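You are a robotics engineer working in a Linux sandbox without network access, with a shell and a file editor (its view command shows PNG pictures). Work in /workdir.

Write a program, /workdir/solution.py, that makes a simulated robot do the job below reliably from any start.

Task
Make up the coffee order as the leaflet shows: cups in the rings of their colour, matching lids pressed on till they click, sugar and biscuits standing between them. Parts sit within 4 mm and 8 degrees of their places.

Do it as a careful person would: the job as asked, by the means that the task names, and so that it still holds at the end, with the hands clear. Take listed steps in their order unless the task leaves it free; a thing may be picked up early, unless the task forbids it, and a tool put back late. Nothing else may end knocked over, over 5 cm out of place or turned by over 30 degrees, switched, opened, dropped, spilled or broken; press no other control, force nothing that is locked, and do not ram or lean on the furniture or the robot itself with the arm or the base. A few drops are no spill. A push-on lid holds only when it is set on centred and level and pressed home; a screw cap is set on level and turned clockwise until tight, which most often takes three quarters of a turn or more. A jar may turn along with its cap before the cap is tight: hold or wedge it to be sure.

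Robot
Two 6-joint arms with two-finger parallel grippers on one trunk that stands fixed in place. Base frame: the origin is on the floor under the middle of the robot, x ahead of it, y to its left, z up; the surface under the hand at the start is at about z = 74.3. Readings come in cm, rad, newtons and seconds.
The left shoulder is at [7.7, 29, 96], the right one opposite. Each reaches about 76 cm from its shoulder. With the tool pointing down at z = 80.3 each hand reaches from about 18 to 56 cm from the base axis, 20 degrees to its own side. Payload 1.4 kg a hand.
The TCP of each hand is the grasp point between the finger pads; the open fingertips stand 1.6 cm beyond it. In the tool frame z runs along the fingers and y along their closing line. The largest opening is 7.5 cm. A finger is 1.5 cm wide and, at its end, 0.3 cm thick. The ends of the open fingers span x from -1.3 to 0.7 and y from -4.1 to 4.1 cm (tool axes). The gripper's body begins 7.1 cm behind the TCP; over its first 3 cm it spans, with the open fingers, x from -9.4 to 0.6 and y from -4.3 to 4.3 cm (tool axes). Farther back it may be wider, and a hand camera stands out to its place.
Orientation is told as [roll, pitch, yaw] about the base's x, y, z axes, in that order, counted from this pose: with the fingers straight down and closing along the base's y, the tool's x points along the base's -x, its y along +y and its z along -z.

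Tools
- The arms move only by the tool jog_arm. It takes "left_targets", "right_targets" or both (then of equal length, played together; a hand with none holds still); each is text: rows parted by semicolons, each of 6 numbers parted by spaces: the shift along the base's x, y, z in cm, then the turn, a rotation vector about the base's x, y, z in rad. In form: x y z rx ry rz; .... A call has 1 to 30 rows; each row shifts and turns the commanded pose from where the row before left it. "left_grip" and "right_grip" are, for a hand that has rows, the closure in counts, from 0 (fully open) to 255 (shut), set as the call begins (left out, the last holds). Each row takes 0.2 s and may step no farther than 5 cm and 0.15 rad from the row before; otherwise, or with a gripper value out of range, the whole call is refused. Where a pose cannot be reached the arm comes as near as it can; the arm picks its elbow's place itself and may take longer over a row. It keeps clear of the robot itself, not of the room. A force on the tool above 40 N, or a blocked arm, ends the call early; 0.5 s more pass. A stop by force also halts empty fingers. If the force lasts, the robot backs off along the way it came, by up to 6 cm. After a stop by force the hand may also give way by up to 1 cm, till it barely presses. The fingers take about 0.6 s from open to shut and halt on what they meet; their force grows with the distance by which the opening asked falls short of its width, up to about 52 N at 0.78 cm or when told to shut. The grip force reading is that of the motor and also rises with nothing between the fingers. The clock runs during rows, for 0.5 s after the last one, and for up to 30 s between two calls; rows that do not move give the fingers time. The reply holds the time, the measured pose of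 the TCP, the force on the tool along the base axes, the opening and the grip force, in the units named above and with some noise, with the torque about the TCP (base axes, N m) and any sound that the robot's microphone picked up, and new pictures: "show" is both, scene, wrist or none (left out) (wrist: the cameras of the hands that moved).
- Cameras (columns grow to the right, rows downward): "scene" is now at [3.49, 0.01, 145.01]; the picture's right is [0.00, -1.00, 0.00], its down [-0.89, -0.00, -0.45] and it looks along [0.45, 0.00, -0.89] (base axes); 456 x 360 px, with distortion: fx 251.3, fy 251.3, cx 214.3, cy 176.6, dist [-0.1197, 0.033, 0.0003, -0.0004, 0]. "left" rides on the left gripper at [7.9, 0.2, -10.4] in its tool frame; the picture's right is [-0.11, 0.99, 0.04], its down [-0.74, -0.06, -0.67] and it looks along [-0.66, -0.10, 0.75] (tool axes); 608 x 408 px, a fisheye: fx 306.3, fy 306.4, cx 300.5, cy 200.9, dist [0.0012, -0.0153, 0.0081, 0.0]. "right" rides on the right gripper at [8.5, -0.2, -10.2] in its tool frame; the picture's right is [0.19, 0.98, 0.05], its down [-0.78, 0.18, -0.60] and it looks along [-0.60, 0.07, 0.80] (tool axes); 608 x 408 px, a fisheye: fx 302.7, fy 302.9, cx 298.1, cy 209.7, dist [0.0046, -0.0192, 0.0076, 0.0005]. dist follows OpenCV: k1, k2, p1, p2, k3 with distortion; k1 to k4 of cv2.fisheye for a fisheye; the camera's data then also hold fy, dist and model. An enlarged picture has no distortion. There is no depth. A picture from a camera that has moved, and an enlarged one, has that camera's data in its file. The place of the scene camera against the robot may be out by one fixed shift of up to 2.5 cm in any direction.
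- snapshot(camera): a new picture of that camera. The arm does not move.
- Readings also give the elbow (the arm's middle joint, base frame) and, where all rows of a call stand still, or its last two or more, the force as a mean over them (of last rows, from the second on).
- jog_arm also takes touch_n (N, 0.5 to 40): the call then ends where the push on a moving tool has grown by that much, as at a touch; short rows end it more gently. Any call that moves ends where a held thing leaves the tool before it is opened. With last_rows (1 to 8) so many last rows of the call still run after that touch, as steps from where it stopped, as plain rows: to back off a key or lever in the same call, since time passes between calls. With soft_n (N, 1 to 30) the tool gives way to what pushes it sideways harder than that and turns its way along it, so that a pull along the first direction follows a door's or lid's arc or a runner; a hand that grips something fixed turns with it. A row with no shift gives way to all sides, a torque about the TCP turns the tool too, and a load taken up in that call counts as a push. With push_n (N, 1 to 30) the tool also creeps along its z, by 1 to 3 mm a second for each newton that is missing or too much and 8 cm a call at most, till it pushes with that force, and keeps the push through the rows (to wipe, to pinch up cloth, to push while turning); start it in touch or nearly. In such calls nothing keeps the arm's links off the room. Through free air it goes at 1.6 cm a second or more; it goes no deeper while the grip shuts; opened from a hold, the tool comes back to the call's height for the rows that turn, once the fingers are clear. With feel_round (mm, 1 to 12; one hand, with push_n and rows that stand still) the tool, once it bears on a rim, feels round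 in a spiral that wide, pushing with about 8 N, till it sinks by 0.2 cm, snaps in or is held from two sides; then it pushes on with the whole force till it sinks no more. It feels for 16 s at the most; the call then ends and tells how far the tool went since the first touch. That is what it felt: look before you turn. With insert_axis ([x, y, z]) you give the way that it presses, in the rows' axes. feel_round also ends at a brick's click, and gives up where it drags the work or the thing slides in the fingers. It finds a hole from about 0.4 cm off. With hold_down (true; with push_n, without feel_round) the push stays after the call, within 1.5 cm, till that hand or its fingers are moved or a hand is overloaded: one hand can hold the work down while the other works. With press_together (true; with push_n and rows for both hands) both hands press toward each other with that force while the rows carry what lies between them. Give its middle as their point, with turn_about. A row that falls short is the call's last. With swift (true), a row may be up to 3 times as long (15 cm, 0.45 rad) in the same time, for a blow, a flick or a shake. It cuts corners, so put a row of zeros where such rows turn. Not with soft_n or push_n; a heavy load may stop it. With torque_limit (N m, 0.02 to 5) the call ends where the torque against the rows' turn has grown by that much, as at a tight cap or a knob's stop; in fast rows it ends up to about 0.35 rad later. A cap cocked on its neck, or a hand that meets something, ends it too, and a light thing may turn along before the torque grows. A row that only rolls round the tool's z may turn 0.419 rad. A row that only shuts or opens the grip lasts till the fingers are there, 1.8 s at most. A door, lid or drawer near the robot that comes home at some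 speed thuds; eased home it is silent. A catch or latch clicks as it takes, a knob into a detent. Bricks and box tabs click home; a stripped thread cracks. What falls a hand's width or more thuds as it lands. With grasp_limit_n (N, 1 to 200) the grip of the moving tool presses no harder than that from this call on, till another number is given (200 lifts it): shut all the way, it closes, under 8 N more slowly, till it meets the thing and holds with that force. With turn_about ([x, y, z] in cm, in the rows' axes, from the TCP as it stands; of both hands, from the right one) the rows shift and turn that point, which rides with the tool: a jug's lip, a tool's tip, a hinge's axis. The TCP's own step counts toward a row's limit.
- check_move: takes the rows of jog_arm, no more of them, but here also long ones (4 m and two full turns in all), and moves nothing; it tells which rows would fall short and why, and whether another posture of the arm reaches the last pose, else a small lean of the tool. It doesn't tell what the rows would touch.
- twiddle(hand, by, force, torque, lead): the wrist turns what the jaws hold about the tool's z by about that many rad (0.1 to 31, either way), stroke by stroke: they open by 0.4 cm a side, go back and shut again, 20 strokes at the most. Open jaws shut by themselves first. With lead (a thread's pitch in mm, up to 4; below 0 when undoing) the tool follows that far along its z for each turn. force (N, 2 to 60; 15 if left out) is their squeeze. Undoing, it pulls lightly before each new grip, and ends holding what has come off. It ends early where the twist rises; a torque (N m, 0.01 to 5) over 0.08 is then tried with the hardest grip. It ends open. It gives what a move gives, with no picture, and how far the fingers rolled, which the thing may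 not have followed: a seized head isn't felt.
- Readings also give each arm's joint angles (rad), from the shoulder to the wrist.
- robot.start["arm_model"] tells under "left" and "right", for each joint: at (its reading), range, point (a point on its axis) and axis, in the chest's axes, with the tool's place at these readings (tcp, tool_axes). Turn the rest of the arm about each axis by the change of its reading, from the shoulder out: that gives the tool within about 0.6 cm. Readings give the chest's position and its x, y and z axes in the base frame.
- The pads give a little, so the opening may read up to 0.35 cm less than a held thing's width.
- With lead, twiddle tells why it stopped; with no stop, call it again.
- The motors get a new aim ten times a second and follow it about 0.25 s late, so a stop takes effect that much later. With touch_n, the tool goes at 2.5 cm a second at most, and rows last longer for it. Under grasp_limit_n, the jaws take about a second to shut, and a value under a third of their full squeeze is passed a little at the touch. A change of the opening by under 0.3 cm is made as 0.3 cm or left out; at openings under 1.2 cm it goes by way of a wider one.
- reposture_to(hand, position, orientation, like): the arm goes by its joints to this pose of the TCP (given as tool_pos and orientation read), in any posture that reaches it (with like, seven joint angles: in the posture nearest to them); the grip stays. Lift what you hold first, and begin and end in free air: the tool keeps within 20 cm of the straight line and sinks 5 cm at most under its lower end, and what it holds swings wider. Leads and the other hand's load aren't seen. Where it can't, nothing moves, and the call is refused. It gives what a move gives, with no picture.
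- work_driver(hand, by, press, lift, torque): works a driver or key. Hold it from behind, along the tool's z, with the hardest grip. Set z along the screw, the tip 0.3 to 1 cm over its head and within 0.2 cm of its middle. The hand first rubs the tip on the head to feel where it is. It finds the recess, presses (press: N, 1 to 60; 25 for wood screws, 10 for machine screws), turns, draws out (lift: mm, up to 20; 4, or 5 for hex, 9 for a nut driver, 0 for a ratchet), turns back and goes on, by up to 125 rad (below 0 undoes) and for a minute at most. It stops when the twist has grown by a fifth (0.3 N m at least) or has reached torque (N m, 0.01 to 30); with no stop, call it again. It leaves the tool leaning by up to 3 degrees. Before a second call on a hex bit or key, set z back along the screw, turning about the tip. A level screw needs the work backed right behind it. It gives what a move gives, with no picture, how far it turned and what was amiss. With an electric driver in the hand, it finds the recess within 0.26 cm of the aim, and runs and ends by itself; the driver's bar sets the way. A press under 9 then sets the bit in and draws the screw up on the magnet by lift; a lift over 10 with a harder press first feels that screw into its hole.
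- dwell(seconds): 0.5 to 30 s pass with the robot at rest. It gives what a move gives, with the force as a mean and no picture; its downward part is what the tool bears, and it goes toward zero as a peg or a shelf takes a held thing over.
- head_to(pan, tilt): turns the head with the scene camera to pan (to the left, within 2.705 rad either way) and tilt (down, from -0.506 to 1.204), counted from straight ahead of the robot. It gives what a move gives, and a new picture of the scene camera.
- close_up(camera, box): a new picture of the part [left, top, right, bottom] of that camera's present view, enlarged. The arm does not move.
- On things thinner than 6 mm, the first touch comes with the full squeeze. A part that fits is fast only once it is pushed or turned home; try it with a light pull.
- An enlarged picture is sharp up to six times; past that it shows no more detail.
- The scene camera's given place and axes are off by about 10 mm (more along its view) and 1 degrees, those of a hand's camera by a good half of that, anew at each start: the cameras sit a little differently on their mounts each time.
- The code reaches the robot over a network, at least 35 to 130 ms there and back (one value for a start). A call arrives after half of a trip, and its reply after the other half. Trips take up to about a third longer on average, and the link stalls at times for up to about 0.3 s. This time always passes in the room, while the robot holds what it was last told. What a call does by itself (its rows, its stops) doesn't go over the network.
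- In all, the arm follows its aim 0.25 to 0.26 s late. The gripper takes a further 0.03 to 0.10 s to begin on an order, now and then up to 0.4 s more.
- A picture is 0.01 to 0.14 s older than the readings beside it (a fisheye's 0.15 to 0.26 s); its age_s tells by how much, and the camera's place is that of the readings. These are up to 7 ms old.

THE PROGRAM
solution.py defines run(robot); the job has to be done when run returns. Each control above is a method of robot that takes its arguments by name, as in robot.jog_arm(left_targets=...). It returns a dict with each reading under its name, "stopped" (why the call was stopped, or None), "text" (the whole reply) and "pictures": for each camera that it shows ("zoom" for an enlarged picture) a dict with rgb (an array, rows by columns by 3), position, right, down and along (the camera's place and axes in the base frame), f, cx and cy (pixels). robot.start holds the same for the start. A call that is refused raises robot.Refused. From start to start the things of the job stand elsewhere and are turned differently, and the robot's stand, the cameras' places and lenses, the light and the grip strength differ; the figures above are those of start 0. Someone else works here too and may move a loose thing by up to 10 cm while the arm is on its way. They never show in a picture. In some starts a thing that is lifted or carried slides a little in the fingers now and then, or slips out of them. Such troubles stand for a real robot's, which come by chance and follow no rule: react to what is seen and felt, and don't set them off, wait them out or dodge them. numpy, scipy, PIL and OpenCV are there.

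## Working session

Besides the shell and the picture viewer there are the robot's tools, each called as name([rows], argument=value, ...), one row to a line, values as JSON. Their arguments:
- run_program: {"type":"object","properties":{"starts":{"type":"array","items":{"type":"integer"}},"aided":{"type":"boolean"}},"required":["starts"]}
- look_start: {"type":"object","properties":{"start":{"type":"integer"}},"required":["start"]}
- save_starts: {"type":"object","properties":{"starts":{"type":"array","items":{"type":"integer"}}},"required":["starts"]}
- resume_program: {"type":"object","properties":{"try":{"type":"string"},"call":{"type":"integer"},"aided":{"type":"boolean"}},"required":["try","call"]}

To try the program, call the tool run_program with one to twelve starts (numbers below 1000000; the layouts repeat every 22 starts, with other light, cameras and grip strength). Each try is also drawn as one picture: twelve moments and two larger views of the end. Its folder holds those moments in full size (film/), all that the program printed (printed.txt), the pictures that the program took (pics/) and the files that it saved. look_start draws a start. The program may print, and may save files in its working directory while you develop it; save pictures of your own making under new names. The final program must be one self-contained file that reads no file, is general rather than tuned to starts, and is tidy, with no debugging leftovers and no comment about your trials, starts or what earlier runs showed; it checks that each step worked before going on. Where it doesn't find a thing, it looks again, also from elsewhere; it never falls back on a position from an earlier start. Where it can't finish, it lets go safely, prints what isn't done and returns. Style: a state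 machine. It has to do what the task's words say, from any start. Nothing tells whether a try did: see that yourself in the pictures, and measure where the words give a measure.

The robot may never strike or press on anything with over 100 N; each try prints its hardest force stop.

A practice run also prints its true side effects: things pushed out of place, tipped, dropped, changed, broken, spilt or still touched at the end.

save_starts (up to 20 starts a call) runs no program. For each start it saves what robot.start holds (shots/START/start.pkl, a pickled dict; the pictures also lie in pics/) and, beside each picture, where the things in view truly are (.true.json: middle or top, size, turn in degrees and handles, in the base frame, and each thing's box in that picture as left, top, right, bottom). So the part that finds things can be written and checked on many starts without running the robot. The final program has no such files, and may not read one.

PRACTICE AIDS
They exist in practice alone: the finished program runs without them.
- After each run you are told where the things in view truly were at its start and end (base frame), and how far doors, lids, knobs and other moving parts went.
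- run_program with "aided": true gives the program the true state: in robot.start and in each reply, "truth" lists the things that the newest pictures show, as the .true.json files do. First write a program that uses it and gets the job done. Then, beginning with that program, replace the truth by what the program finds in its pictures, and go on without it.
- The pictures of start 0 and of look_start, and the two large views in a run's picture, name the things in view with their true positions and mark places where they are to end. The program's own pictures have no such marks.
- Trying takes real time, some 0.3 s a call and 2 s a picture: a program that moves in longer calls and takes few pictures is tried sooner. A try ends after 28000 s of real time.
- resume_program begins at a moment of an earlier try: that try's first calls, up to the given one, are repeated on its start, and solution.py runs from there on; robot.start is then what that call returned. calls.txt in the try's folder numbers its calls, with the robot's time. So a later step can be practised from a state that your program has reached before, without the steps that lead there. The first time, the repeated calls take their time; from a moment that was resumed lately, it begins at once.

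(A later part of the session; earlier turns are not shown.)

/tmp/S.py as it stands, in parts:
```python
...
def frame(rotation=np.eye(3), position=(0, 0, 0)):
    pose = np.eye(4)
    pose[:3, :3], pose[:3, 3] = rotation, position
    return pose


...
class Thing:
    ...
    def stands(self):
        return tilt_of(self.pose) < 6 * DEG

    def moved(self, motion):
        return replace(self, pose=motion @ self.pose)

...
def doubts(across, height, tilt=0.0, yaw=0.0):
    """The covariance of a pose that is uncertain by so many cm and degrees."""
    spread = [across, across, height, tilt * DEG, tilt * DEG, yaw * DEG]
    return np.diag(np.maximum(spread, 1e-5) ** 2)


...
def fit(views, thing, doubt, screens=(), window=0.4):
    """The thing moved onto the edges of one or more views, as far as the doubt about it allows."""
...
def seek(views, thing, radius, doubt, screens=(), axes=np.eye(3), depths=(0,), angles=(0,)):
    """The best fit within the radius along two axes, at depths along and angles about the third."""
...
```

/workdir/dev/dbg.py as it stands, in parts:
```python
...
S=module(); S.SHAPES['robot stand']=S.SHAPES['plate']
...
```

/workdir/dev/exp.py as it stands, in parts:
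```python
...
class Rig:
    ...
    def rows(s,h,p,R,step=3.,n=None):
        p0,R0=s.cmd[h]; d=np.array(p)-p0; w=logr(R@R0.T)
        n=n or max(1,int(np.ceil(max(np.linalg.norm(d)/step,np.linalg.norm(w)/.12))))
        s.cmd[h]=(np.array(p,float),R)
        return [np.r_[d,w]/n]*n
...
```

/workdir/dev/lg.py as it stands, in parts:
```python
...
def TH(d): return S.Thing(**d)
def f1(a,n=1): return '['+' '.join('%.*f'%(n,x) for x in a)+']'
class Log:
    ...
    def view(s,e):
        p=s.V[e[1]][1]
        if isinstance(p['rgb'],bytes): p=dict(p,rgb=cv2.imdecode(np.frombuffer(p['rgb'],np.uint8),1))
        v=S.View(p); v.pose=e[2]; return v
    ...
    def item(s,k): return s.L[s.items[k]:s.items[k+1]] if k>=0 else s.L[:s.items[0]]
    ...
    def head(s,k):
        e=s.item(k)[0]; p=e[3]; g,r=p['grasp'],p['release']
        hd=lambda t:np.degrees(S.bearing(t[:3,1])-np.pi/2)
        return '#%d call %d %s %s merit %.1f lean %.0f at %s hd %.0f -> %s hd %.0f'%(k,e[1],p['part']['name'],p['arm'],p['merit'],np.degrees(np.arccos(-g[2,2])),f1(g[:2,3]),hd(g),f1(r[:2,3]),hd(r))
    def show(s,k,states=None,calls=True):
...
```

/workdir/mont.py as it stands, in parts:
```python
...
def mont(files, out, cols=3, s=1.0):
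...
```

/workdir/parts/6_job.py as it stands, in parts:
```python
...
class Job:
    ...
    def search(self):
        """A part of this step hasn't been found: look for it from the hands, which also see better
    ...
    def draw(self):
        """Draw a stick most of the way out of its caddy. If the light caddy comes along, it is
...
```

```bash
cd /workdir/dev && export OMP_NUM_THREADS=1 && cat > t165.py <<'E'
from lg import *
from collections import defaultdict
M=defaultdict(list)
for f in sorted(glob.glob('/workdir/runs/0[34]*/log.pkl')):
    r,s=re.search(r'(\d+)_start(\d+)',f).groups()
    if int(r)<38: continue
    try: g=Log('%d:%s'%(int(r),s))
    except Exception as x: print(f,x); continue
    st=None
    for e in g.L:
        if e[0]=='state': st=e[2]
        elif e[0]=='seek' and st in('approach','peek'):
            p=TH(e[3]); fd=TH(e[5])
            if not p.stands() and p.kind not in S.SLIM: continue
            M[p.name].append(fd.match)
            if fd.match<0.7 and p.name in S.SHAPES:
                v=g.view(e); sc=[TH(t) for t in e[4] if t['name'] in S.SHAPES]
                o=[S.seek(v,p.moved(S.frame(position=dz*S.UP)),1.5,e[6],sc) for dz in (0,-.25,.25)]
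                print(r,s,e[1],p.name,'' if p.stands() else 'LYING','%.2f'%fd.match,' | '.join('%.2f n%d %s'%(x.match,x.seen,f1(x.position-p.position,2)) for x in o))
for k,v in M.items(): print(k,len(v),np.quantile(v,[.01,.05,.1,.5]))
E
timeout 560 python3 t165.py
```

```text
038 440 101 black lid  0.30 0.38 n19 [-0.36 -1.06 0.00] | 0.26 n13 [-0.60 0.77 -0.25] | 0.38 n19 [-0.56 -0.01 0.26]
038 442 88 near cup  0.29 0.31 n40 [-1.41 0.85 -0.04] | 0.23 n30 [-1.37 0.60 -0.25] | 0.33 n42 [-1.27 0.37 0.30]
038 442 100 near cup  0.22 0.24 n31 [0.66 -1.29 -0.18] | 0.24 n30 [0.47 -1.25 -0.34] | 0.26 n32 [-0.27 -1.45 0.14]
038 442 112 near cup  0.25 0.27 n34 [-0.58 0.48 -0.02] | 0.29 n36 [-0.58 0.75 -0.26] | 0.30 n38 [-0.69 1.15 0.28]
038 442 159 near cup  0.22 0.19 n17 [-0.33 1.66 0.02] | 0.18 n16 [-0.55 1.61 -0.26] | 0.26 n23 [-0.61 1.69 0.29]
038 442 171 near cup  0.21 0.22 n27 [0.79 -0.00 0.07] | 0.20 n25 [0.52 -0.11 -0.22] | 0.24 n29 [1.36 -0.10 0.26]
038 444 87 near cup  0.69 0.69 n68 [-0.43 -0.00 0.19] | 0.54 n53 [-0.44 -0.00 -0.04] | 0.96 n94 [-0.42 0.00 0.34]
038 445 42 near cup  0.16 0.18 n23 [1.30 0.69 0.02] | 0.13 n17 [1.51 1.47 -0.23] | 0.24 n31 [1.50 -0.86 0.25]
038 445 78 near cup  0.31 0.28 n34 [0.87 1.42 0.00] | 0.31 n39 [0.15 1.57 -0.22] | 0.33 n41 [0.38 1.49 0.19]
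038 445 82 near cup  0.31 0.31 n35 [0.42 1.20 -0.04] | 0.36 n42 [0.27 1.37 -0.25] | 0.35 n42 [0.03 1.48 0.27]
039 308 88 near cup  0.22 0.25 n32 [1.38 1.58 0.02] | 0.23 n28 [1.32 0.72 -0.27] | 0.24 n31 [0.71 0.86 0.26]
039 308 100 near cup  0.21 0.20 n25 [0.56 0.84 -0.01] | 0.26 n32 [0.46 -1.17 -0.27] | 0.23 n28 [0.63 -0.98 0.24]
039 308 112 near cup  0.69 0.69 n54 [0.20 1.04 0.01] | 0.61 n47 [0.17 1.06 -0.20] | 0.77 n59 [0.26 0.98 0.27]
039 312 97 near cup  0.69 0.70 n56 [0.25 -0.03 0.18] | 0.55 n44 [0.17 0.03 -0.30] | 0.97 n78 [0.27 -0.03 0.35]
039 312 165 white lid  0.68 0.73 n19 [-0.69 -0.07 -0.01] | 0.65 n17 [-0.75 0.05 -0.25] | 0.93 n26 [-0.00 -0.07 0.26]
039 315 78 near cup  0.33 0.33 n41 [0.38 -1.13 -0.04] | 0.31 n39 [0.56 -1.35 -0.28] | 0.32 n40 [-0.35 -1.27 0.26]
039 315 82 near cup  0.23 0.19 n24 [0.28 0.27 -0.01] | 0.21 n26 [0.77 1.23 -0.27] | 0.23 n28 [1.38 1.01 0.25]
039 7 34 near cup  0.23 0.24 n30 [1.28 -0.57 0.04] | 0.22 n27 [1.40 -0.52 -0.21] | 0.29 n36 [1.23 -0.70 0.27]
039 7 94 near cup  0.46 0.47 n43 [0.59 -0.32 0.06] | 0.52 n47 [0.72 -0.22 -0.25] | 0.54 n50 [0.96 -0.30 0.35]
040 0 134 near cup  0.20 0.21 n27 [0.33 0.06 -0.04] | 0.19 n23 [0.61 0.06 -0.26] | 0.20 n26 [0.08 0.70 0.26]
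040 0 179 white lid  0.16 0.18 n9 [-0.36 0.91 -0.01] | 0.12 n6 [0.89 -1.43 -0.26] | 0.22 n11 [1.24 -0.97 0.24]
040 0 183 white lid  0.68 0.70 n35 [-0.74 0.70 0.00] | 0.70 n35 [-0.76 0.76 -0.26] | 0.62 n31 [-0.71 0.67 0.23]
040 22 91 near cup  0.25 0.29 n37 [1.09 0.45 0.01] | 0.33 n41 [1.51 0.29 -0.31] | 0.30 n38 [1.07 0.32 0.22]
040 444 57 near cup  0.13 0.14 n15 [1.54 0.96 -0.01] | 0.14 n15 [1.13 0.13 -0.27] | 0.14 n16 [0.70 0.10 0.25]
040 444 103 near cup  0.25 0.25 n31 [-0.44 1.50 0.01] | 0.27 n33 [-0.23 1.61 -0.25] | 0.27 n34 [0.93 1.70 0.21]
040 444 132 near cup  0.19 0.20 n25 [0.52 1.50 -0.01] | 0.19 n24 [-0.34 1.44 -0.25] | 0.19 n19 [-1.43 0.87 0.28]
040 444 189 black lid  0.60 0.60 n30 [-0.51 0.07 0.08] | 0.60 n30 [-0.60 -0.00 -0.23] | 0.84 n42 [-0.44 0.07 0.27]
040 532 73 near cup  0.13 0.15 n11 [-1.55 -0.79 0.01] | 0.15 n11 [-1.72 -1.35 -0.25] | 0.14 n11 [-1.41 -1.26 0.25]
041 0 97 near cup  0.69 0.69 n50 [-0.26 -0.07 0.10] | 0.61 n44 [-0.28 -0.07 -0.17] | 1.00 n72 [-0.24 -0.08 0.35]
041 0 163 white lid  0.70 0.70 n32 [-0.42 0.14 0.07] | 0.48 n22 [-0.48 0.12 -0.15] | 0.96 n44 [-0.34 0.13 0.29]
041 22 74 near cup  0.31 0.31 n40 [1.14 0.42 -0.10] | 0.27 n34 [0.44 0.42 -0.27] | 0.25 n32 [1.07 0.34 0.27]
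041 26 152 white lid  0.08 0.09 n5 [-0.95 -1.04 -0.00] | 0.11 n6 [0.50 -1.15 -0.25] | 0.09 n5 [-1.19 -0.94 0.26]
043 541 38 biscuit  0.55 0.56 n43 [1.79 0.37 -0.03] | 0.37 n28 [1.25 0.44 -0.29] | 0.43 n34 [1.54 0.40 0.21]
043 541 38 biscuit LYING 0.40 0.39 n30 [1.58 0.41 -0.01] | 0.39 n29 [1.11 0.41 -0.27] | 0.38 n30 [1.33 0.43 0.24]
043 541 39 biscuit LYING 0.60 0.60 n46 [0.64 0.73 -0.14] | 0.73 n55 [0.76 0.73 -0.31] | 0.90 n73 [1.18 0.71 0.42]
043 541 44 biscuit  0.37 0.39 n30 [-0.19 0.08 0.01] | 0.46 n41 [-0.64 0.00 -0.23] | 0.37 n38 [-0.94 -0.06 0.20]
043 541 44 biscuit LYING 0.30 0.31 n32 [-1.16 -0.10 -0.03] | 0.24 n23 [-1.61 -0.09 -0.25] | 0.27 n28 [-1.47 -0.15 0.22]
043 541 66 biscuit  0.45 0.47 n36 [1.07 0.44 -0.09] | 0.53 n40 [1.33 0.42 -0.30] | 0.48 n38 [1.53 0.42 0.21]
043 541 66 biscuit LYING 0.44 0.41 n31 [0.96 0.46 -0.04] | 0.43 n32 [1.21 0.45 -0.26] | 0.38 n29 [1.43 0.42 0.22]
043 542 39 biscuit  0.43 0.45 n35 [1.70 0.73 -0.01] | 0.43 n33 [1.05 0.54 -0.28] | 0.37 n29 [1.47 0.67 0.22]
043 542 39 biscuit LYING 0.34 0.37 n27 [0.93 0.63 -0.01] | 0.29 n21 [1.08 0.52 -0.27] | 0.29 n23 [1.28 0.59 0.25]
043 542 45 biscuit  0.47 0.51 n39 [1.70 0.72 -0.03] | 0.44 n33 [1.22 0.56 -0.26] | 0.37 n29 [1.41 0.63 0.19]
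043 542 45 biscuit LYING 0.27 0.30 n23 [0.77 0.56 0.00] | 0.34 n25 [1.13 0.52 -0.27] | 0.31 n24 [1.60 0.71 0.23]
043 546 38 biscuit  0.61 0.61 n47 [1.75 0.26 -0.01] | 0.43 n32 [1.28 0.40 -0.29] | 0.46 n36 [1.50 0.34 0.22]
043 546 38 biscuit LYING 0.38 0.41 n31 [1.60 0.31 -0.02] | 0.37 n27 [1.17 0.37 -0.26] | 0.39 n31 [1.35 0.39 0.24]
043 546 60 biscuit  0.49 0.52 n40 [0.38 0.04 -0.00] | 0.52 n39 [0.57 0.06 -0.23] | 0.37 n29 [0.48 0.05 0.26]
043 546 60 biscuit LYING 0.35 0.38 n29 [1.08 0.10 -0.00] | 0.48 n35 [0.37 0.05 -0.27] | 0.38 n30 [0.85 0.12 0.26]
043 546 64 biscuit  0.44 0.46 n36 [0.35 0.04 -0.02] | 0.51 n39 [0.54 0.06 -0.22] | 0.40 n32 [0.12 0.03 0.22]
043 546 64 biscuit LYING 0.38 0.43 n33 [1.02 0.13 -0.00] | 0.44 n33 [0.34 0.06 -0.25] | 0.37 n29 [0.76 0.11 0.26]
043 547 39 biscuit  0.57 0.57 n44 [0.44 -0.33 -0.02] | 0.60 n45 [0.66 -0.39 -0.22] | 0.52 n41 [0.56 -0.37 0.25]
043 547 39 biscuit LYING 0.60 0.60 n45 [1.07 -0.48 -0.01] | 0.55 n40 [0.85 -0.44 -0.23] | 0.49 n38 [0.77 -0.41 0.26]
043 547 45 biscuit  0.52 0.52 n47 [-0.75 -0.24 0.01] | 0.62 n48 [-0.42 -0.09 -0.20] | 0.44 n43 [-0.87 -0.29 0.16]
043 547 45 biscuit LYING 0.37 0.37 n38 [-1.06 -0.37 0.00] | 0.35 n36 [-0.86 -0.29 -0.21] | 0.36 n36 [-1.47 -0.52 0.27]
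043 547 79 biscuit  0.57 0.60 n43 [0.42 -0.33 -0.02] | 0.63 n44 [0.71 -0.45 -0.21] | 0.53 n39 [0.55 -0.39 0.27]
043 547 79 biscuit LYING 0.59 0.59 n44 [1.02 -0.51 0.01] | 0.58 n43 [1.39 -0.62 -0.21] | 0.55 n42 [0.62 -0.40 0.26]
043 548 38 biscuit  0.60 0.60 n46 [0.66 -0.57 0.01] | 0.61 n47 [0.27 -0.39 -0.27] | 0.50 n39 [-0.08 -0.23 0.22]
043 548 38 biscuit LYING 0.51 0.49 n37 [1.26 -0.83 0.03] | 0.44 n32 [1.47 -0.94 -0.20] | 0.51 n39 [1.06 -0.72 0.25]
043 548 39 biscuit LYING 0.67 0.67 n53 [1.41 -0.39 0.11] | 0.79 n59 [0.91 -0.13 -0.32] | 0.90 n73 [1.24 -0.30 0.33]
043 548 43 biscuit  0.61 0.60 n45 [0.02 -0.31 -0.04] | 0.65 n49 [0.27 -0.43 -0.24] | 0.53 n42 [0.71 -0.65 0.31]
043 548 43 biscuit LYING 0.64 0.61 n46 [0.74 -0.67 -0.00] | 0.59 n45 [0.94 -0.75 -0.17] | 0.54 n42 [0.48 -0.45 0.24]
043 551 38 biscuit  0.58 0.58 n45 [0.13 0.07 -0.01] | 0.63 n47 [0.30 0.22 -0.22] | 0.54 n43 [-0.08 -0.11 0.22]
043 551 38 biscuit LYING 0.53 0.52 n40 [0.60 0.52 0.00] | 0.49 n37 [0.43 0.37 -0.24] | 0.48 n38 [0.38 0.33 0.26]
043 551 43 biscuit  0.66 0.69 n48 [0.05 0.02 -0.04] | 0.74 n50 [0.23 0.17 -0.19] | 0.58 n42 [-0.23 -0.22 0.18]
043 551 43 biscuit LYING 0.67 0.67 n39 [0.51 0.48 -0.02] | 0.69 n40 [0.76 0.75 -0.24] | 0.51 n36 [0.16 0.15 0.27]
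043 551 70 biscuit  0.68 0.66 n51 [-0.10 0.28 0.01] | 0.55 n42 [0.11 0.31 -0.12] | 0.53 n42 [-0.11 0.29 0.28]
043 551 70 biscuit LYING 0.51 0.53 n41 [0.49 0.34 0.05] | 0.64 n47 [0.28 0.32 -0.29] | 0.51 n40 [0.17 0.24 0.23]
043 551 74 biscuit  0.64 0.62 n48 [-0.16 0.31 -0.02] | 0.60 n46 [0.10 0.33 -0.14] | 0.53 n42 [-0.18 0.30 0.26]
043 551 74 biscuit LYING 0.62 0.65 n49 [-0.25 0.28 -0.02] | 0.60 n45 [0.04 0.32 -0.18] | 0.51 n40 [-0.15 0.24 0.28]
043 551 75 biscuit LYING 0.58 0.60 n49 [0.07 0.12 0.32] | 0.80 n60 [-0.44 0.06 -0.36] | 0.78 n63 [-0.10 0.09 0.43]
near cup 287 [0.19 0.26 0.76 0.93]
black lid 134 [0.65 0.84 0.9  0.98]
white lid 140 [0.36 0.72 0.78 0.98]
biscuit 130 [0.31 0.38 0.47 0.83]
sugar stick 150 [0.93 0.97 0.97 1.  ]
```

run_program(starts=[582,581,586,587,588,589])

```text
start 582: the program ran to its end; ended at 1066 s after 793 calls; force stops 0; side effects: none; picture: runs/051_start582/film.png
truly, at the start (base frame, cm): cup carrier middle [31.6, -0.2, 75.8], turned 84.0 degrees; black piccolo cup middle [29.9, 20.0, 77.4], turned -87.0 degrees; black piccolo cup middle [42.5, 20.1, 77.4], turned -86.0 degrees; white piccolo cup middle [26.1, -19.9, 77.4], turned -119.0 degrees; white piccolo cup middle [35.7, -24.5, 77.4], turned -97.0 degrees; wrapped biscuit middle [50.3, 24.1, 78.4], turned 72.0 degrees; sugar stick middle [52.1, 29.5, 78.5]; wrapped biscuit middle [51.1, -28.5, 78.4], turned 72.0 degrees; sugar stick middle [49.2, -33.9, 78.5]; black piccolo lid middle [30.1, 31.2, 75.2], turned 25.0 degrees; black piccolo lid middle [43.0, 35.5, 75.2], turned -24.0 degrees; white piccolo lid middle [24.2, -31.6, 75.2], turned -26.0 degrees; white piccolo lid middle [35.5, -35.9, 75.2], turned 29.0 degrees; sugar caddy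 middle [51.2, 26.6, 75.6], turned -108.0 degrees; sugar caddy middle [50.3, -31.0, 75.6], turned -108.0 degrees; leaflet middle [66.1, 0.1, 88.1], turned -102.0 degrees
truly, at the end (base frame, cm): cup carrier middle [32.4, -0.6, 75.8], turned 83.0 degrees; black piccolo cup middle [27.1, -7.5, 77.7], turned -80.0 degrees; black piccolo cup middle [35.9, -8.4, 77.7], turned -125.0 degrees; white piccolo cup middle [28.8, 7.4, 77.7], turned -113.0 degrees; white piccolo cup middle [37.8, 6.1, 77.7], turned -53.0 degrees; wrapped biscuit middle [38.2, -1.2, 78.2], turned 83.0 degrees; sugar stick middle [30.4, -0.4, 78.3]; wrapped biscuit middle [26.5, 0.2, 78.2], turned 83.0 degrees; sugar stick middle [34.4, -0.9, 78.3]; black piccolo lid middle [35.9, -8.4, 81.0], turned -20.0 degrees; black piccolo lid middle [27.1, -7.5, 81.0], turned -98.0 degrees; white piccolo lid middle [37.8, 6.1, 81.0], turned 40.0 degrees; white piccolo lid middle [28.8, 7.4, 81.0], turned 104.0 degrees; sugar caddy middle [50.4, -31.0, 75.6], turned -107.0 degrees; sugar caddy middle [51.2, 26.6, 75.6], turned -108.0 degrees
The order is made up.
calls 793 views 342 real 1950 cpu 114

start 581: the program ran to its end; ended at 1029 s after 741 calls; force stops 1, the hardest at 40 N; side effects: none; picture: runs/051_start581/film.png
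truly, at the start (base frame, cm): cup carrier middle [37.1, 0.4, 74.9], turned 176.0 degrees; black piccolo cup middle [31.0, 26.3, 76.5], turned -24.0 degrees; black piccolo cup middle [43.2, 24.8, 76.5], turned -90.0 degrees; white piccolo cup middle [27.3, -18.0, 76.5], turned -87.0 degrees; white piccolo cup middle [44.4, -17.3, 76.5], turned -14.0 degrees; wrapped biscuit middle [53.6, 20.3, 77.6], turned -87.0 degrees; sugar stick middle [54.2, 26.2, 77.7]; wrapped biscuit middle [52.9, -20.9, 77.6], turned 117.0 degrees; sugar stick middle [55.6, -26.2, 77.7]; black piccolo lid middle [31.4, 34.6, 74.2], turned -48.0 degrees; black piccolo lid middle [52.0, 38.5, 74.2], turned -4.0 degrees; white piccolo lid middle [26.6, -26.9, 74.2], turned -9.0 degrees; white piccolo lid middle [36.1, -28.1, 74.2], turned 113.0 degrees; sugar caddy middle [53.9, 23.1, 74.7], turned -96.0 degrees; sugar caddy middle [54.2, -23.4, 74.7], turned -63.0 degrees; leaflet middle [70.2, 5.8, 85.9], turned -93.0 degrees
truly, at the end (base frame, cm): cup carrier middle [37.3, 0.5, 74.9], turned 175.0 degrees; black piccolo cup middle [45.4, 4.6, 76.9], turned -39.0 degrees; black piccolo cup middle [44.6, -4.7, 76.9], turned -122.0 degrees; white piccolo cup middle [30.0, 5.8, 76.9], turned -77.0 degrees; white piccolo cup middle [29.3, -3.3, 76.9], turned 29.0 degrees; wrapped biscuit middle [36.8, -5.6, 77.4], turned 175.0 degrees; sugar stick middle [37.5, 2.6, 77.5]; wrapped biscuit middle [37.7, 6.7, 77.4], turned 177.0 degrees; sugar stick middle [37.1, -1.6, 77.5]; black piccolo lid middle [45.4, 4.6, 80.2], turned -126.0 degrees; black piccolo lid middle [44.6, -4.7, 80.2], turned -60.0 degrees; white piccolo lid middle [29.3, -3.3, 80.2], turned -20.0 degrees; white piccolo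 lid middle [30.0, 5.8, 80.2], turned 171.0 degrees
The order is made up.
calls 741 views 308 real 1781 cpu 102

start 586: the program ran to its end; ended at 1059 s after 756 calls; force stops 0; side effects: none; picture: runs/051_start586/film.png
truly, at the start (base frame, cm): cup carrier middle [45.2, 10.0, 76.3], turned -165.0 degrees; black piccolo cup middle [31.8, 27.2, 77.9], turned 35.0 degrees; black piccolo cup middle [43.6, 25.9, 77.9], turned -68.0 degrees; white piccolo cup middle [39.3, -14.6, 77.9], turned -61.0 degrees; white piccolo cup middle [54.5, -4.4, 77.9], turned -70.0 degrees; wrapped biscuit middle [55.3, 32.4, 79.1], turned 107.0 degrees; sugar stick middle [53.5, 38.3, 79.2]; wrapped biscuit middle [70.0, -13.4, 79.1], turned 95.0 degrees; sugar stick middle [70.5, -19.6, 79.2]; black piccolo lid middle [28.0, 36.5, 75.5], turned -2.0 degrees; black piccolo lid middle [40.8, 40.2, 75.5], turned -11.0 degrees; white piccolo lid middle [37.1, -27.7, 75.5], turned -12.0 degrees; white piccolo lid middle [52.1, -15.2, 75.5], turned 77.0 degrees; sugar caddy middle [54.5, 35.2, 76.1], turned -73.0 degrees
truly, at the end (base frame, cm): cup carrier middle [45.4, 10.1, 76.3], turned -165.0 degrees; black piccolo cup middle [54.5, 7.4, 78.3], turned 18.0 degrees; black piccolo cup middle [52.1, 16.7, 78.3], turned -87.0 degrees; white piccolo cup middle [38.7, 3.3, 78.3], turned -45.0 degrees; white piccolo cup middle [36.5, 12.7, 78.3], turned -41.0 degrees; wrapped biscuit middle [43.8, 16.2, 78.8], turned 14.0 degrees; sugar stick middle [44.8, 12.2, 79.0]; wrapped biscuit middle [47.1, 4.0, 78.8], turned -165.0 degrees; sugar stick middle [46.1, 8.1, 78.9]; black piccolo lid middle [52.1, 16.7, 81.8], turned -73.0 degrees; black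 piccolo lid middle [54.5, 7.4, 81.8], turned -43.0 degrees; white piccolo lid middle [36.5, 12.7, 81.8], turned 33.0 degrees; white piccolo lid middle [38.7, 3.3, 81.8], turned 94.0 degrees; sugar caddy middle [54.5, 35.2, 76.1], turned -73.0 degrees
truly, parts that move: label print key slides from 0 (shut) to 3 (open) mm: -0 at the start, -0 to -0 on the way, -0 at the end
The order is made up.
calls 756 views 311 real 1852 cpu 113

start 587: the program ran to its end; ended at 1913 s after 2007 calls; force stops 0; side effects: none; picture: runs/051_start587/film.png
truly, at the start (base frame, cm): cup carrier middle [49.2, 3.6, 75.9], turned 1.0 degrees; black piccolo cup middle [40.4, 20.3, 77.5], turned -98.0 degrees; black piccolo cup middle [50.9, 24.9, 77.5], turned -94.0 degrees; white piccolo cup middle [37.5, -18.7, 77.5], turned -82.0 degrees; white piccolo cup middle [54.1, -13.6, 77.5], turned -82.0 degrees; wrapped biscuit middle [62.9, 27.3, 78.6], turned 99.0 degrees; sugar stick middle [61.9, 33.2, 78.7]; wrapped biscuit middle [56.2, -23.1, 78.6], turned 99.0 degrees; sugar stick middle [57.1, -29.0, 78.7]; black piccolo lid middle [38.3, 41.3, 75.2], turned -105.0 degrees; black piccolo lid middle [50.9, 35.8, 75.2], turned -37.0 degrees; white piccolo lid middle [34.2, -34.1, 75.2], turned -4.0 degrees; white piccolo lid middle [47.8, -31.3, 75.2], turned 41.0 degrees; sugar caddy middle [62.4, 30.0, 75.7], turned -81.0 degrees; sugar caddy middle [56.6, -25.8, 75.7], turned -81.0 degrees
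truly, at the end (base frame, cm): cup carrier middle [49.9, 3.9, 75.9], turned 2.0 degrees; black piccolo cup middle [42.3, -0.8, 77.9], turned -120.0 degrees; black piccolo cup middle [42.1, 8.2, 77.9], turned -121.0 degrees; white piccolo cup middle [57.6, 8.7, 77.9], turned -42.0 degrees; white piccolo cup middle [57.9, -0.4, 77.9], turned -75.0 degrees; wrapped biscuit middle [49.7, 10.0, 78.4], turned 1.0 degrees; sugar stick middle [49.7, 5.8, 78.5]; wrapped biscuit middle [50.1, -2.2, 78.4], turned -178.0 degrees; sugar stick middle [49.9, 1.8, 78.5]; black piccolo lid middle [42.3, -0.8, 81.3], turned -159.0 degrees; black piccolo lid middle [42.1, 8.2, 81.3], turned -85.0 degrees; white piccolo lid middle [57.6, 8.7, 81.3], turned 70.0 degrees; white piccolo lid middle [57.9, -0.4, 81.3], turned 66.0 degrees
The order is made up.
calls 2007 views 1162 real 4710 cpu 221

start 588: the program ran to its end; ended at 1034 s after 755 calls; force stops 0; side effects: none; picture: runs/051_start588/film.png
truly, at the start (base frame, cm): cup carrier middle [42.4, 4.1, 75.8], turned -7.0 degrees; black piccolo cup middle [36.7, 21.8, 77.5], turned 67.0 degrees; black piccolo cup middle [49.0, 22.2, 77.5], turned -57.0 degrees; white piccolo cup middle [35.9, -16.9, 77.5], turned -133.0 degrees; white piccolo cup middle [47.5, -19.0, 77.5], turned 152.0 degrees; wrapped biscuit middle [59.0, 24.2, 78.7], turned 89.0 degrees; sugar stick middle [59.1, 30.6, 78.8]; wrapped biscuit middle [58.1, -16.5, 78.7], turned 78.0 degrees; sugar stick middle [56.7, -22.7, 78.8]; black piccolo lid middle [34.0, 33.6, 75.1], turned -91.0 degrees; black piccolo lid middle [44.9, 37.1, 75.1], turned -42.0 degrees; white piccolo lid middle [36.5, -33.2, 75.1], turned 85.0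 degrees; white piccolo lid middle [47.8, -37.7, 75.1], turned 74.0 degrees; sugar caddy middle [59.1, 27.2, 75.6], turned -91.0 degrees; sugar caddy middle [57.5, -19.4, 75.6], turned -102.0 degrees; leaflet middle [75.2, 10.7, 88.5], turned -89.0 degrees
truly, at the end (base frame, cm): cup carrier middle [42.8, 4.1, 75.8], turned -7.0 degrees; black piccolo cup middle [34.0, 0.0, 77.9], turned 36.0 degrees; black piccolo cup middle [35.3, 10.0, 77.9], turned -88.0 degrees; white piccolo cup middle [50.6, -1.7, 77.9], turned -122.0 degrees; white piccolo cup middle [51.6, 7.8, 77.9], turned 179.0 degrees; wrapped biscuit middle [43.6, 10.7, 78.5], turned -6.0 degrees; sugar stick middle [43.1, 6.3, 78.6]; wrapped biscuit middle [41.9, -2.4, 78.5], turned 174.0 degrees; sugar stick middle [42.5, 1.9, 78.6]; black piccolo lid middle [34.0, 0.0, 81.5], turned -136.0 degrees; black piccolo lid middle [35.3, 10.0, 81.6], turned -85.0 degrees; white piccolo lid middle [50.6, -1.7, 81.5], turned 123.0 degrees; white piccolo lid middle [51.6, 7.8, 81.6], turned 131.0 degrees
The order is made up.
calls 755 views 321 real 1851 cpu 106

start 589: the program ran to its end; ended at 980 s after 753 calls; force stops 0; side effects: none; picture: runs/051_start589/film.png
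truly, at the start (base frame, cm): cup carrier middle [34.6, 5.3, 76.0], turned -86.0 degrees; black piccolo cup middle [27.4, 26.1, 77.6], turned -84.0 degrees; black piccolo cup middle [48.5, 26.0, 77.6], turned -115.0 degrees; white piccolo cup middle [39.4, -15.8, 77.6], turned -82.0 degrees; white piccolo cup middle [54.9, -6.1, 77.6], turned -54.0 degrees; wrapped biscuit middle [66.5, 25.0, 78.7], turned 74.0 degrees; wrapped biscuit middle [56.9, -17.6, 78.7], turned 93.0 degrees; sugar stick middle [57.2, -23.6, 78.9]; black piccolo lid middle [35.2, 35.1, 75.3], turned -117.0 degrees; black piccolo lid middle [49.8, 39.9, 75.3], turned -30.0 degrees; white piccolo lid middle [32.5, -28.4, 75.3], turned 30.0 degrees; white piccolo lid middle [44.4, -30.9, 75.3], turned 51.0 degrees; sugar caddy middle [57.0, -20.4, 75.8], turned -87.0 degrees; sugar caddy middle [67.3, 27.8, 75.8], turned -106.0 degrees
truly, at the end (base frame, cm): cup carrier middle [34.9, 5.3, 76.0], turned -87.0 degrees; black piccolo cup middle [30.0, 12.9, 78.0], turned -112.0 degrees; black piccolo cup middle [39.0, 13.4, 78.0], turned -133.0 degrees; white piccolo cup middle [40.2, -2.2, 78.0], turned -61.0 degrees; white piccolo cup middle [30.7, -3.0, 78.0], turned -17.0 degrees; wrapped biscuit middle [41.1, 5.6, 78.5], turned 94.0 degrees; sugar stick middle [32.8, 5.1, 78.6]; wrapped biscuit middle [28.7, 5.0, 78.5], turned 92.0 degrees; sugar stick middle [37.1, 5.5, 78.7]; black piccolo lid middle [30.0, 12.9, 81.5], turned -170.0 degrees; black piccolo lid middle [39.0, 13.4, 81.5], turned -66.0 degrees; white piccolo lid middle [40.2, -2.2, 81.5], turned 90.0 degrees; white piccolo lid middle [30.7, -3.0, 81.5], turned 100.0 degrees
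The order is made up.
calls 753 views 330 real 1790 cpu 112
```

```bash
cd /workdir/dev && export OMP_NUM_THREADS=1 && ls -la ../runs/051*/log.pkl && cat sm.py && python3 sm.py 51
```

```text
-rw-r--r-- 1 agent agent  45741500 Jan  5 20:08 ../runs/051_start581/log.pkl
-rw-r--r-- 1 agent agent  48634255 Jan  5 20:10 ../runs/051_start582/log.pkl
-rw-r--r-- 1 agent agent  51337301 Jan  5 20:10 ../runs/051_start586/log.pkl
-rw-r--r-- 1 agent agent 184881111 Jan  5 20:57 ../runs/051_start587/log.pkl
-rw-r--r-- 1 agent agent  47222095 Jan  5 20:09 ../runs/051_start588/log.pkl
-rw-r--r-- 1 agent agent  54798785 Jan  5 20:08 ../runs/051_start589/log.pkl
from lg import *
for d in sorted(glob.glob('/workdir/runs/%03d_start*'%int(sys.argv[1]))):
    r=d.split('/')[-1].replace('_start',':')
    if len(sys.argv)>2 and r.split(':')[1] not in sys.argv[2:]: continue
    print('==',r); Log(r).summary(False)
== 051:581
#6 c331 white lid r m2.0 t0 l20>20 agcmAAIRC [(342, '1 (right hand): the force on the tool passed ')] 
#11 c663 biscuit l m1.6 t0 l20>20 agcmAAAIRC  
== 051:582
#7 c372 black lid l m1.6 t0 l15>15 aB  
#9 c425 sugar stick r m2.0 t0 l20>20 agdcmATIRC [(440, '6 (right hand): the held thing left the tool;')] 
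#10 c514 sugar stick l m1.9 t0 l20>20 agdcmATmATmATIRC  
== 051:586
#3 c189 black cup l m1.7 t0 l25>25 aB  
#5 c242 black lid l m2.0 t0 l20>20 agcmAIRC [(254, '1 (left hand): the held thing left the tool; ')] 
#10 c511 sugar stick r m0.7 t0 l50>50 agddcmATIRC [(525, '6 (right hand): the held thing left the tool;')] 
#12 c674 biscuit r m0.6 t0 l54>54 agcmAAAIRC  
== 051:587
#4 c222 white lid r m1.4 t0 l34>34 agcmAAAIRC  
#8 c420 sugar stick r m1.6 t0 l30>30 agdcmATmATIRC  
#9 c550 sugar stick l m1.6 t0 l30>30 agdcmATmATmATmATmATmATmATmATmATmATmATmATmATmATmATmATmATmATmATmATmATmATmATmATmATPcmAIRt   <m1.00 t0 [43 30 78] TNoneNone>
#10 c1635 sugar stick l m1.5 t0 l20>20 agcmATmATmATmATmATIRC  
== 051:588
#9 c503 sugar stick l m1.8 t0 l25>25 agcmATmATIRC  
== 051:589
#8 c397 sugar stick r m2.0 t0 l20>20 agdcmATmATIRC  
#9 c515 sugar stick l m1.1 t0 l42>42 agdcmATmATIRC  
```

```bash
cd /workdir/dev && export OMP_NUM_THREADS=1 && cat > t166.py <<'E'
from lg import *
g=Log(sys.argv[1])
for k in map(int,sys.argv[2:]):
    I=g.item(k); print(g.head(k)); rows=[]; last=None
    def out():
        if rows: print(len(rows),' | '.join(rows[-4:]))
    for e in I:
        if e[0]=='state' and e[2]=='thread': out(); rows=[]
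        elif e[0]=='hole': last=e
        elif e[0]=='print': rows.append('c%d h%.2f %s m%.2f lag%.3f%s'%(last[1],last[2],f1(last[3][:2],2),last[4],e[2],'' if last[8] else ' NOW'))
    out()
E
python3 t166.py 51:587 9 10; python3 - <<'E'
from lg import *
g=Log('51:581'); g.show(6,['approach','grasp','hoist'])
E
sed -n 558,580p ../parts/2_shapes.py; grep -n "def steer" -A22 ../parts/3_arm.py; grep -n "HANDLING" -B16 -A8 ../parts/4_plan.py | head -50
```

```text
#9 call 550 sugar stick left merit 1.6 lean 30 at [61.8 34.0] hd 2 -> [49.9 6.8] hd -22
7 c598 h0.71 [0.16 -0.06] m0.59 lag0.000 | c601 h0.52 [0.06 -0.03] m0.57 lag0.000 | c604 h0.50 [-0.10 0.05] m0.59 lag0.000 | c607 h0.08 [0.05 -0.04] m0.40 lag-0.030
7 c635 h0.84 [-0.01 0.11] m0.55 lag0.000 | c638 h0.60 [-0.08 -0.09] m0.51 lag-0.030 | c641 h0.32 [-0.00 0.00] m0.45 lag0.000 | c644 h0.13 [0.01 -0.03] m0.44 lag0.000
7 c670 h0.58 [-0.13 -0.13] m0.56 lag0.000 | c673 h0.48 [-0.09 0.00] m0.57 lag0.000 | c676 h0.15 [-0.00 0.00] m0.48 lag0.000 | c679 h-0.07 [0.12 -0.00] m0.44 lag-0.030
9 c713 h0.37 [0.08 -0.15] m0.45 lag0.000 | c716 h0.30 [0.03 -0.11] m0.49 lag0.000 | c719 h0.17 [-0.14 -0.05] m0.50 lag0.030 | c722 h-0.02 [-0.27 0.04] m0.46 lag0.000
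8 c751 h0.76 [0.15 -0.02] m0.53 lag0.000 | c754 h0.54 [-0.01 0.07] m0.53 lag-0.030 | c757 h0.41 [-0.06 0.10] m0.55 lag0.000 | c760 h0.26 [-0.03 0.06] m0.43 lag0.000
7 c786 h0.86 [0.09 0.03] m0.55 lag-0.030 | c789 h0.41 [0.06 0.02] m0.52 lag-0.030 | c792 h0.22 [0.12 -0.04] m0.48 lag0.030 | c795 h0.12 [0.01 -0.01] m0.43 lag0.000
8 c824 h0.85 [0.03 0.00] m0.59 lag0.030 | c827 h0.57 [-0.00 0.04] m0.53 lag-0.030 | c830 h0.27 [0.17 -0.06] m0.45 lag-0.030 | c833 h0.08 [0.11 -0.02] m0.44 lag0.000
11 c871 h0.17 [-0.15 0.02] m0.49 lag0.000 | c874 h-0.09 [-0.12 0.00] m0.51 lag0.000 | c877 h-0.32 [-0.09 -0.07] m0.51 lag0.000 | c880 h-0.70 [-0.10 0.05] m0.36 lag-0.060
11 c918 h0.01 [0.08 -0.04] m0.49 lag-0.030 | c921 h-0.23 [-0.01 -0.01] m0.47 lag0.000 | c924 h-0.27 [-0.02 -0.00] m0.51 lag-0.030 | c927 h-0.67 [-0.01 0.02] m0.43 lag-0.030
6 c950 h1.05 [0.00 0.02] m0.64 lag0.000 | c953 h0.86 [-0.04 -0.07] m0.59 lag0.000 | c956 h0.50 [0.06 -0.13] m0.51 lag0.000 | c959 h0.33 [0.07 -0.16] m0.43 lag-0.030
12 c1000 h-0.01 [0.03 0.03] m0.48 lag0.000 | c1003 h-0.11 [-0.05 0.08] m0.49 lag-0.030 | c1006 h-0.41 [-0.08 0.08] m0.45 lag0.000 | c1009 h-0.75 [-0.04 0.05] m0.43 lag0.000
7 c1035 h0.59 [-0.13 -0.07] m0.50 lag0.000 | c1038 h0.17 [-0.03 -0.08] m0.50 lag0.000 | c1041 h0.08 [-0.03 -0.02] m0.47 lag-0.030 | c1044 h-0.15 [-0.01 0.06] m0.43 lag-0.030
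8 c1075 h0.66 [0.11 -0.02] m0.59 lag0.000 | c1078 h0.56 [-0.05 -0.03] m0.57 lag0.000 | c1081 h0.24 [-0.01 -0.08] m0.51 lag0.000 | c1084 h0.09 [-0.06 0.04] m0.44 lag0.000
11 c1122 h0.02 [-0.10 0.04] m0.54 lag0.000 | c1125 h-0.19 [-0.05 -0.01] m0.54 lag0.000 | c1128 h-0.47 [-0.03 -0.03] m0.47 lag0.000 | c1131 h-0.71 [-0.26 0.04] m0.33 lag-0.120
11 c1169 h0.07 [0.03 0.00] m0.50 lag0.000 | c1172 h-0.32 [-0.00 -0.01] m0.51 lag-0.030 | c1175 h-0.56 [0.02 -0.02] m0.47 lag0.000 | c1178 h-0.66 [-0.21 0.08] m0.33 lag-0.150
10 c1213 h0.49 [-0.00 -0.04] m0.59 lag0.030 | c1216 h0.19 [-0.02 -0.11] m0.48 lag0.000 | c1219 h-0.03 [0.02 -0.13] m0.54 lag0.000 | c1222 h-0.18 [-0.10 -0.06] m0.43 lag0.030
6 c1245 h1.03 [0.07 0.00] m0.62 lag0.000 | c1248 h0.91 [0.08 0.08] m0.56 lag0.000 | c1251 h0.68 [0.09 0.05] m0.47 lag-0.030 | c1254 h0.28 [0.11 0.02] m0.41 lag0.000
10 c1289 h0.21 [-0.09 -0.01] m0.51 lag0.000 | c1292 h-0.14 [0.05 -0.08] m0.52 lag-0.060 | c1295 h-0.34 [-0.09 -0.06] m0.47 lag0.000 | c1298 h-0.54 [-0.37 0.11] m0.35 lag-0.150
11 c1336 h0.10 [-0.03 -0.02] m0.47 lag0.000 | c1339 h-0.15 [-0.08 0.01] m0.54 lag0.000 | c1342 h-0.36 [-0.15 0.04] m0.49 lag-0.030 | c1345 h-0.70 [0.01 -0.03] m0.38 lag0.000
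6 c1368 h0.99 [-0.02 -0.01] m0.62 lag0.000 | c1371 h0.84 [-0.04 -0.01] m0.60 lag0.000 | c1374 h0.58 [-0.06 -0.00] m0.55 lag0.000 | c1377 h0.49 [-0.12 0.03] m0.43 lag-0.030
11 c1415 h-0.12 [0.00 -0.07] m0.54 lag0.000 | c1418 h-0.34 [-0.08 -0.02] m0.47 lag0.000 | c1421 h-0.59 [0.07 0.00] m0.47 lag-0.060 | c1424 h-0.78 [-0.18 0.15] m0.32 lag-0.150
10 c1459 h0.19 [0.01 -0.08] m0.56 lag0.000 | c1462 h0.05 [-0.06 -0.06] m0.59 lag0.000 | c1465 h-0.10 [-0.08 -0.05] m0.51 lag0.000 | c1468 h-0.43 [-0.46 0.10] m0.35 lag-0.180
12 c1509 h-0.08 [-0.04 0.04] m0.52 lag0.000 | c1512 h-0.24 [-0.10 0.07] m0.47 lag0.000 | c1515 h-0.52 [-0.08 0.04] m0.47 lag0.000 | c1518 h-0.75 [-0.08 0.09] m0.45 lag-0.030
8 c1547 h0.37 [0.10 -0.14] m0.50 lag0.000 | c1550 h0.30 [-0.10 0.07] m0.51 lag-0.030 | c1553 h0.22 [-0.09 0.03] m0.51 lag0.030 | c1556 h0.00 [-0.07 0.01] m0.44 lag0.030
12 c1597 h-0.10 [-0.00 -0.02] m0.51 lag0.000 | c1600 h-0.32 [-0.07 0.00] m0.51 lag-0.030 | c1603 h-0.51 [-0.06 -0.02] m0.49 lag0.000 | c1606 h-0.86 [-0.01 -0.01] m0.40 lag0.000
#10 call 1635 sugar stick left merit 1.5 lean 20 at [42.3 30.0] hd 6 -> [50.2 7.0] hd -82
9 c1686 h0.45 [-0.06 0.03] m0.74 lag0.000 | c1689 h0.15 [-0.05 -0.00] m0.67 lag0.000 | c1692 h-0.20 [0.04 -0.07] m0.67 lag-0.030 | c1695 h-0.39 [-0.01 -0.25] m0.59 lag0.000
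10 c1732 h0.18 [0.01 0.07] m0.64 lag0.000 | c1735 h0.07 [-0.01 0.02] m0.64 lag-0.030 | c1738 h-0.15 [-0.02 -0.01] m0.64 lag-0.030 | c1741 h-0.34 [-0.06 -0.17] m0.64 lag0.000
9 c1775 h0.43 [0.06 -0.05] m0.65 lag0.030 | c1778 h0.26 [-0.01 -0.01] m0.62 lag0.000 | c1781 h0.03 [-0.02 -0.08] m0.69 lag0.000 | c1784 h-0.30 [0.07 -0.37] m0.63 lag0.000
11 c1824 h0.24 [0.02 -0.06] m0.64 lag0.030 | c1827 h0.08 [-0.05 -0.04] m0.70 lag0.000 | c1830 h-0.14 [-0.01 -0.10] m0.66 lag0.030 | c1833 h-0.40 [-0.04 -0.30] m0.52 lag0.150
11 c1873 h-0.22 [-0.02 0.04] m0.64 lag-0.030 | c1876 h-0.57 [-0.01 0.00] m0.62 lag0.000 | c1879 h-0.65 [-0.01 -0.17] m0.58 lag0.060 | c1882 h-1.02 [0.09 0.19] m0.55 lag0.030
#6 call 331 white lid right merit 2.0 lean 20 at [34.3 -28.3] hd 2 -> [28.1 4.9] hd 56
-- approach
332 [14.55 19.88 -12.46] {'grip': 43} -> [34.18 -28.18 14.03] F [-1 -1 0] w6.26 g0  
333 [-0.00 0.03 -7.12]  -> [34.32 -28.23 6.86] F [0 -1 0] w6.26 g0  
     v123 white lid m0.93 n50 d[-0.05 -0.03 -0.01] r[-0.0 -0.0 0.0] at [34.61 -28.34 -0.02]
335 [-0.04 -0.27 -1.59]  -> [34.29 -28.40 5.36] F [1 -0 0] w6.26 g0  
     v124 white lid m0.93 n51 d[-0.01 -0.01 -0.02] r[-0.0 -0.0 0.0] at [34.60 -28.35 -0.02]
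337 [-0.04 0.05 -1.10]  -> [34.00 -28.48 4.19] F [-0 -1 1] w6.26 g0  
     v125 white lid m0.93 n52 d[0.00 -0.04 -0.04] r[0.0 -0.0 0.0] at [34.60 -28.40 -0.04]
339 [0.24 0.15 -0.54]  -> [34.33 -28.43 3.62] F [-1 -1 -0] w6.26 g0  
-- grasp
340 [-0.00 0.01 -1.00]  -> [34.47 -28.43 2.56] F [0 0 0] w6.26 g0  
341 [-0.00 0.00 -0.15]  -> [34.44 -28.41 2.42] F [-1 0 1] w6.26 g0  
342 [0.00 0.00 0.00] {'grasp_limit_n': 12, 'grip': 255} -> [34.57 -28.43 2.53] F [-2 0 -1] w5.96 g0  {'stopped': 'stopped in row 1 (right hand): the force on the tool passed its limit at 40 N (the readings are from after the stop); the commanded pose is now the measured one'}
343 [0.00 0.00 0.00] {'grasp_limit_n': 12, 'grip': 255} -> [34.49 -28.44 2.48] F [0 0 -1] w5.24 g9  
-- hoist
344 [0.13 -0.02 2.57]  -> [34.53 -28.47 4.82] F [0 -0 -2] w5.24 g9  
345 [0.00 -0.07 6.95]  -> [34.39 -28.43 11.75] F [-1 -0 -1] w5.24 g9  
     v126 white lid m0.96 n48 d[0.14 -0.02 -0.06] r[0.1 -0.0 -0.0] at [34.72 -28.45 9.21]
     v126 white lid m0.96 n48 d[0.14 -0.02 -0.06] r[0.1 -0.0 -0.0] at [34.72 -28.45 9.21]
     v126 white lid m0.98 n49 d[0.14 -0.02 -0.06] r[0.0 -0.0 -0.0] at [34.73 -28.45 9.21]
     v126 white lid m0.96 n48 d[0.14 -0.02 -0.06] r[0.1 -0.0 0.0] at [34.72 -28.45 9.21]
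    return np.ptp(np.quantile(view.sample(view.project(disc)[None]).mean(2), (0.1, 0.9))) < 50


def print_of(view, stick, screens):
    """The side of the stick that faces the camera, unrolled, as steps of brightness along it."""
    eye, heights = view.pose[:3, 3], np.arange(0.8, 3.3, PRINT_SPACING)
    angles = bearing(stick.local(eye)) + np.arange(-60, 61, 4) * DEG
    z, angle, radius = lattice(heights, angles, (STICK_RADIUS,)).T
    points = stick.world(np.c_[radius * np.cos(angle), radius * np.sin(angle), z])
    red = view.sample(view.project(points)[None])[0, :, 0]
    red[np.any([screen.hides(eye, points) for screen in screens], axis=0)] = np.nan
    return np.nan_to_num(np.gradient(np.log(red + 20).reshape(len(heights), -1), axis=0))


def print_lag(before, after):
    """By how much the print has moved up the stick between two sets of unrolled pictures."""
    below, above = round(0.18 / PRINT_SPACING), round(0.45 / PRINT_SPACING)
    padded = [np.pad(new, ((below, above), (3, 3))) for new in after]
    scores = sum(cv2.matchTemplate(new, old, cv2.TM_CCORR).max(axis=1)
                 for old, new in zip(before, padded))
    return (scores.argmax() - below) * PRINT_SPACING


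273:    def steer(self, point, way, down):
274-        """Step down, and take a point that the tool carries part of a level way. The shoulder and
275-        the elbow jerk when they turn back, so the base does that, which has play to take up, and
276-        the wrist, gently, so that the scatter of the steps averages out."""
277-        steps = np.vstack([self.slopes()[[0, 3]], np.r_[UP, 0, 0, 0]])
278-        at_point = steps[:, :3] + np.cross(steps[:, 3:], point - self.pose()[:3, 3])
279-        base, wrist, _ = way @ inv(at_point)
280-        return self.edge_to(nudged(self.pose(), (0.8 * base, 0.35 * wrist, -down) @ steps))
281-
282-    def lower(self, depth, stride, give, up=UP):
283-        """Go straight down by the depth, or till held back by the give; tells the depth left."""
284-        bottom, ordered = self.pose()[:3, 3] @ up - depth, depth
285-        while depth > 0.06 and depth - ordered < give:
286-            down = np.clip(depth, 0.15, stride)
287-            ordered = ordered - down if self.edge_by(-down * up) else -np.inf
288-            depth = self.pose()[:3, 3] @ up - bottom
289-        return depth
290-
291-    def wiggle(self, radius):
292-        """Take the command once round a level circle, so that a caught edge can slip in."""
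293-        loop = np.vstack([np.zeros(3), circle(radius, 0, 10), (radius, 0, 0), np.zeros((3, 3))])
294-        self.play(np.diff(np.c_[loop, np.zeros_like(loop)], axis=0))
295-
9-    slide: float    # how far it may slide in the grip and still be held
10-    aim: float      # how nearly it has to be over its seat before it is lowered
11-    depth: float    # how far it sinks into its seat
12-
13-
14-@dataclass(frozen=True)
15-class Hold:
16-    """Where the fingers can take a kind of part; lengths are at scale 1."""
17-    height: float            # of the fingertips over the part's foot
18-    width: float             # of the part between them
19-    bite: tuple              # the point of the tool through which the part's axis passes
20-    leans: range             # of the tool from that axis, in degrees
21-    turn: tuple = (0, 0, 0)  # of all this about the part's middle
22-
23-
24-WELL_DEPTH = CARRIER_TOP - CARRIER_FLOOR
25:HANDLING = {
26-    "cup": Handling(2.0, 12, 0.5, 2.4, 0.2, WELL_DEPTH),
27-    "lid": Handling(0.95, 12, 0.5, 1.2, 0.1, 0.45),
28-    "stick": Handling(1.5, 1, 4, 3.0, 0.05, WELL_DEPTH),
29-    "biscuit": Handling(1.5, 8, 2, 3.0, 0.1, WELL_DEPTH),
30-}
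31-DEEP, SHALLOW = (-0.1, 0, 0.4), (0, 0, 1.35)
32-CROSSWISE, UPTURNED = (0, 0, np.pi / 2), (np.pi, 0, 0)
33-FROM_THE_END, FROM_ALL_ROUND = range(-30, 55, 6), range(-138, 139, 6)
--
50-                         lattice((1, 3, 5, 7), (-1, 1), (-11,)),
51-                         lattice((-9.4, -4.4, 0.6), (-6.5, -3, 0, 3, 6.5), (-6.5,))])
52-FINGER_ENDS = lattice(FINGER[0][1:3], (0,), (FINGERTIP,))
53-PLATE = Thing("plate", np.eye(4))
54-
55-
56-class Grip:
57-    """A hold on a part at one lean, with the tool's pose in the part's axes."""
58-
59-    def __init__(self, part, hold, lean, merit):
60-        axes, middle = tool_axes(0, lean * DEG), part.scale * SHAPES[part.name].middle
61-        tips = np.r_[(axes @ hold.bite)[:2], (FINGER_ENDS @ axes[2]).min()]
62-        from_middle = hold.height * part.scale * UP - tips - middle
63-        self.tool = frame(turn(hold.turn), middle) @ frame(axes, from_middle)
64-        self.merit = merit
65-        self.width = hold.width * part.scale
66:        self.opening = min(OPENING, self.width + HANDLING[part.kind].play)
67-        sides = np.array([1, -1])
68-        self.points = np.vstack([
69-            *(lattice(np.linspace(back, front, 4), sides * (self.opening / 2 + thickness), (z,))
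70-              for z, back, front, thickness in FINGER), HAND_POINTS])
71-
72-    def hand(self, tool):
73-        """Points of the open hand that need room; the fingertips need less of it below them."""
```

```bash
cd /workdir/dev && export OMP_NUM_THREADS=1 && cat > t167.py <<'E'
from lg import *
g=Log(sys.argv[1]); ims=[]; rec=[]
for e in g.L:
    if e[0]=='fit' and e[3]['name']=='held stick': last=e
    if e[0]=='hole' and str(e[1]) in sys.argv[2:]:
        vs=[g.view(last)]+[g.view((0,n,p)) for n,p in last[7]]; f=TH(last[5]); sc=[TH(t) for t in last[4]]
        for v in vs:
            one=S.fit(v,f,S.doubts(.15,0,2),sc,window=.5)
            ims.append(draw(v,[f],sc,crop=1.15,size=400,txt='c%d h%.2f m%.2f one %.2f/%d'%(e[1],e[2],f.match,one.match,one.seen)))
mont(ims,'/workdir/v/a.png',4)
E
python3 t167.py 51:587 598 607 927 1879
```

```text
(no output)
```

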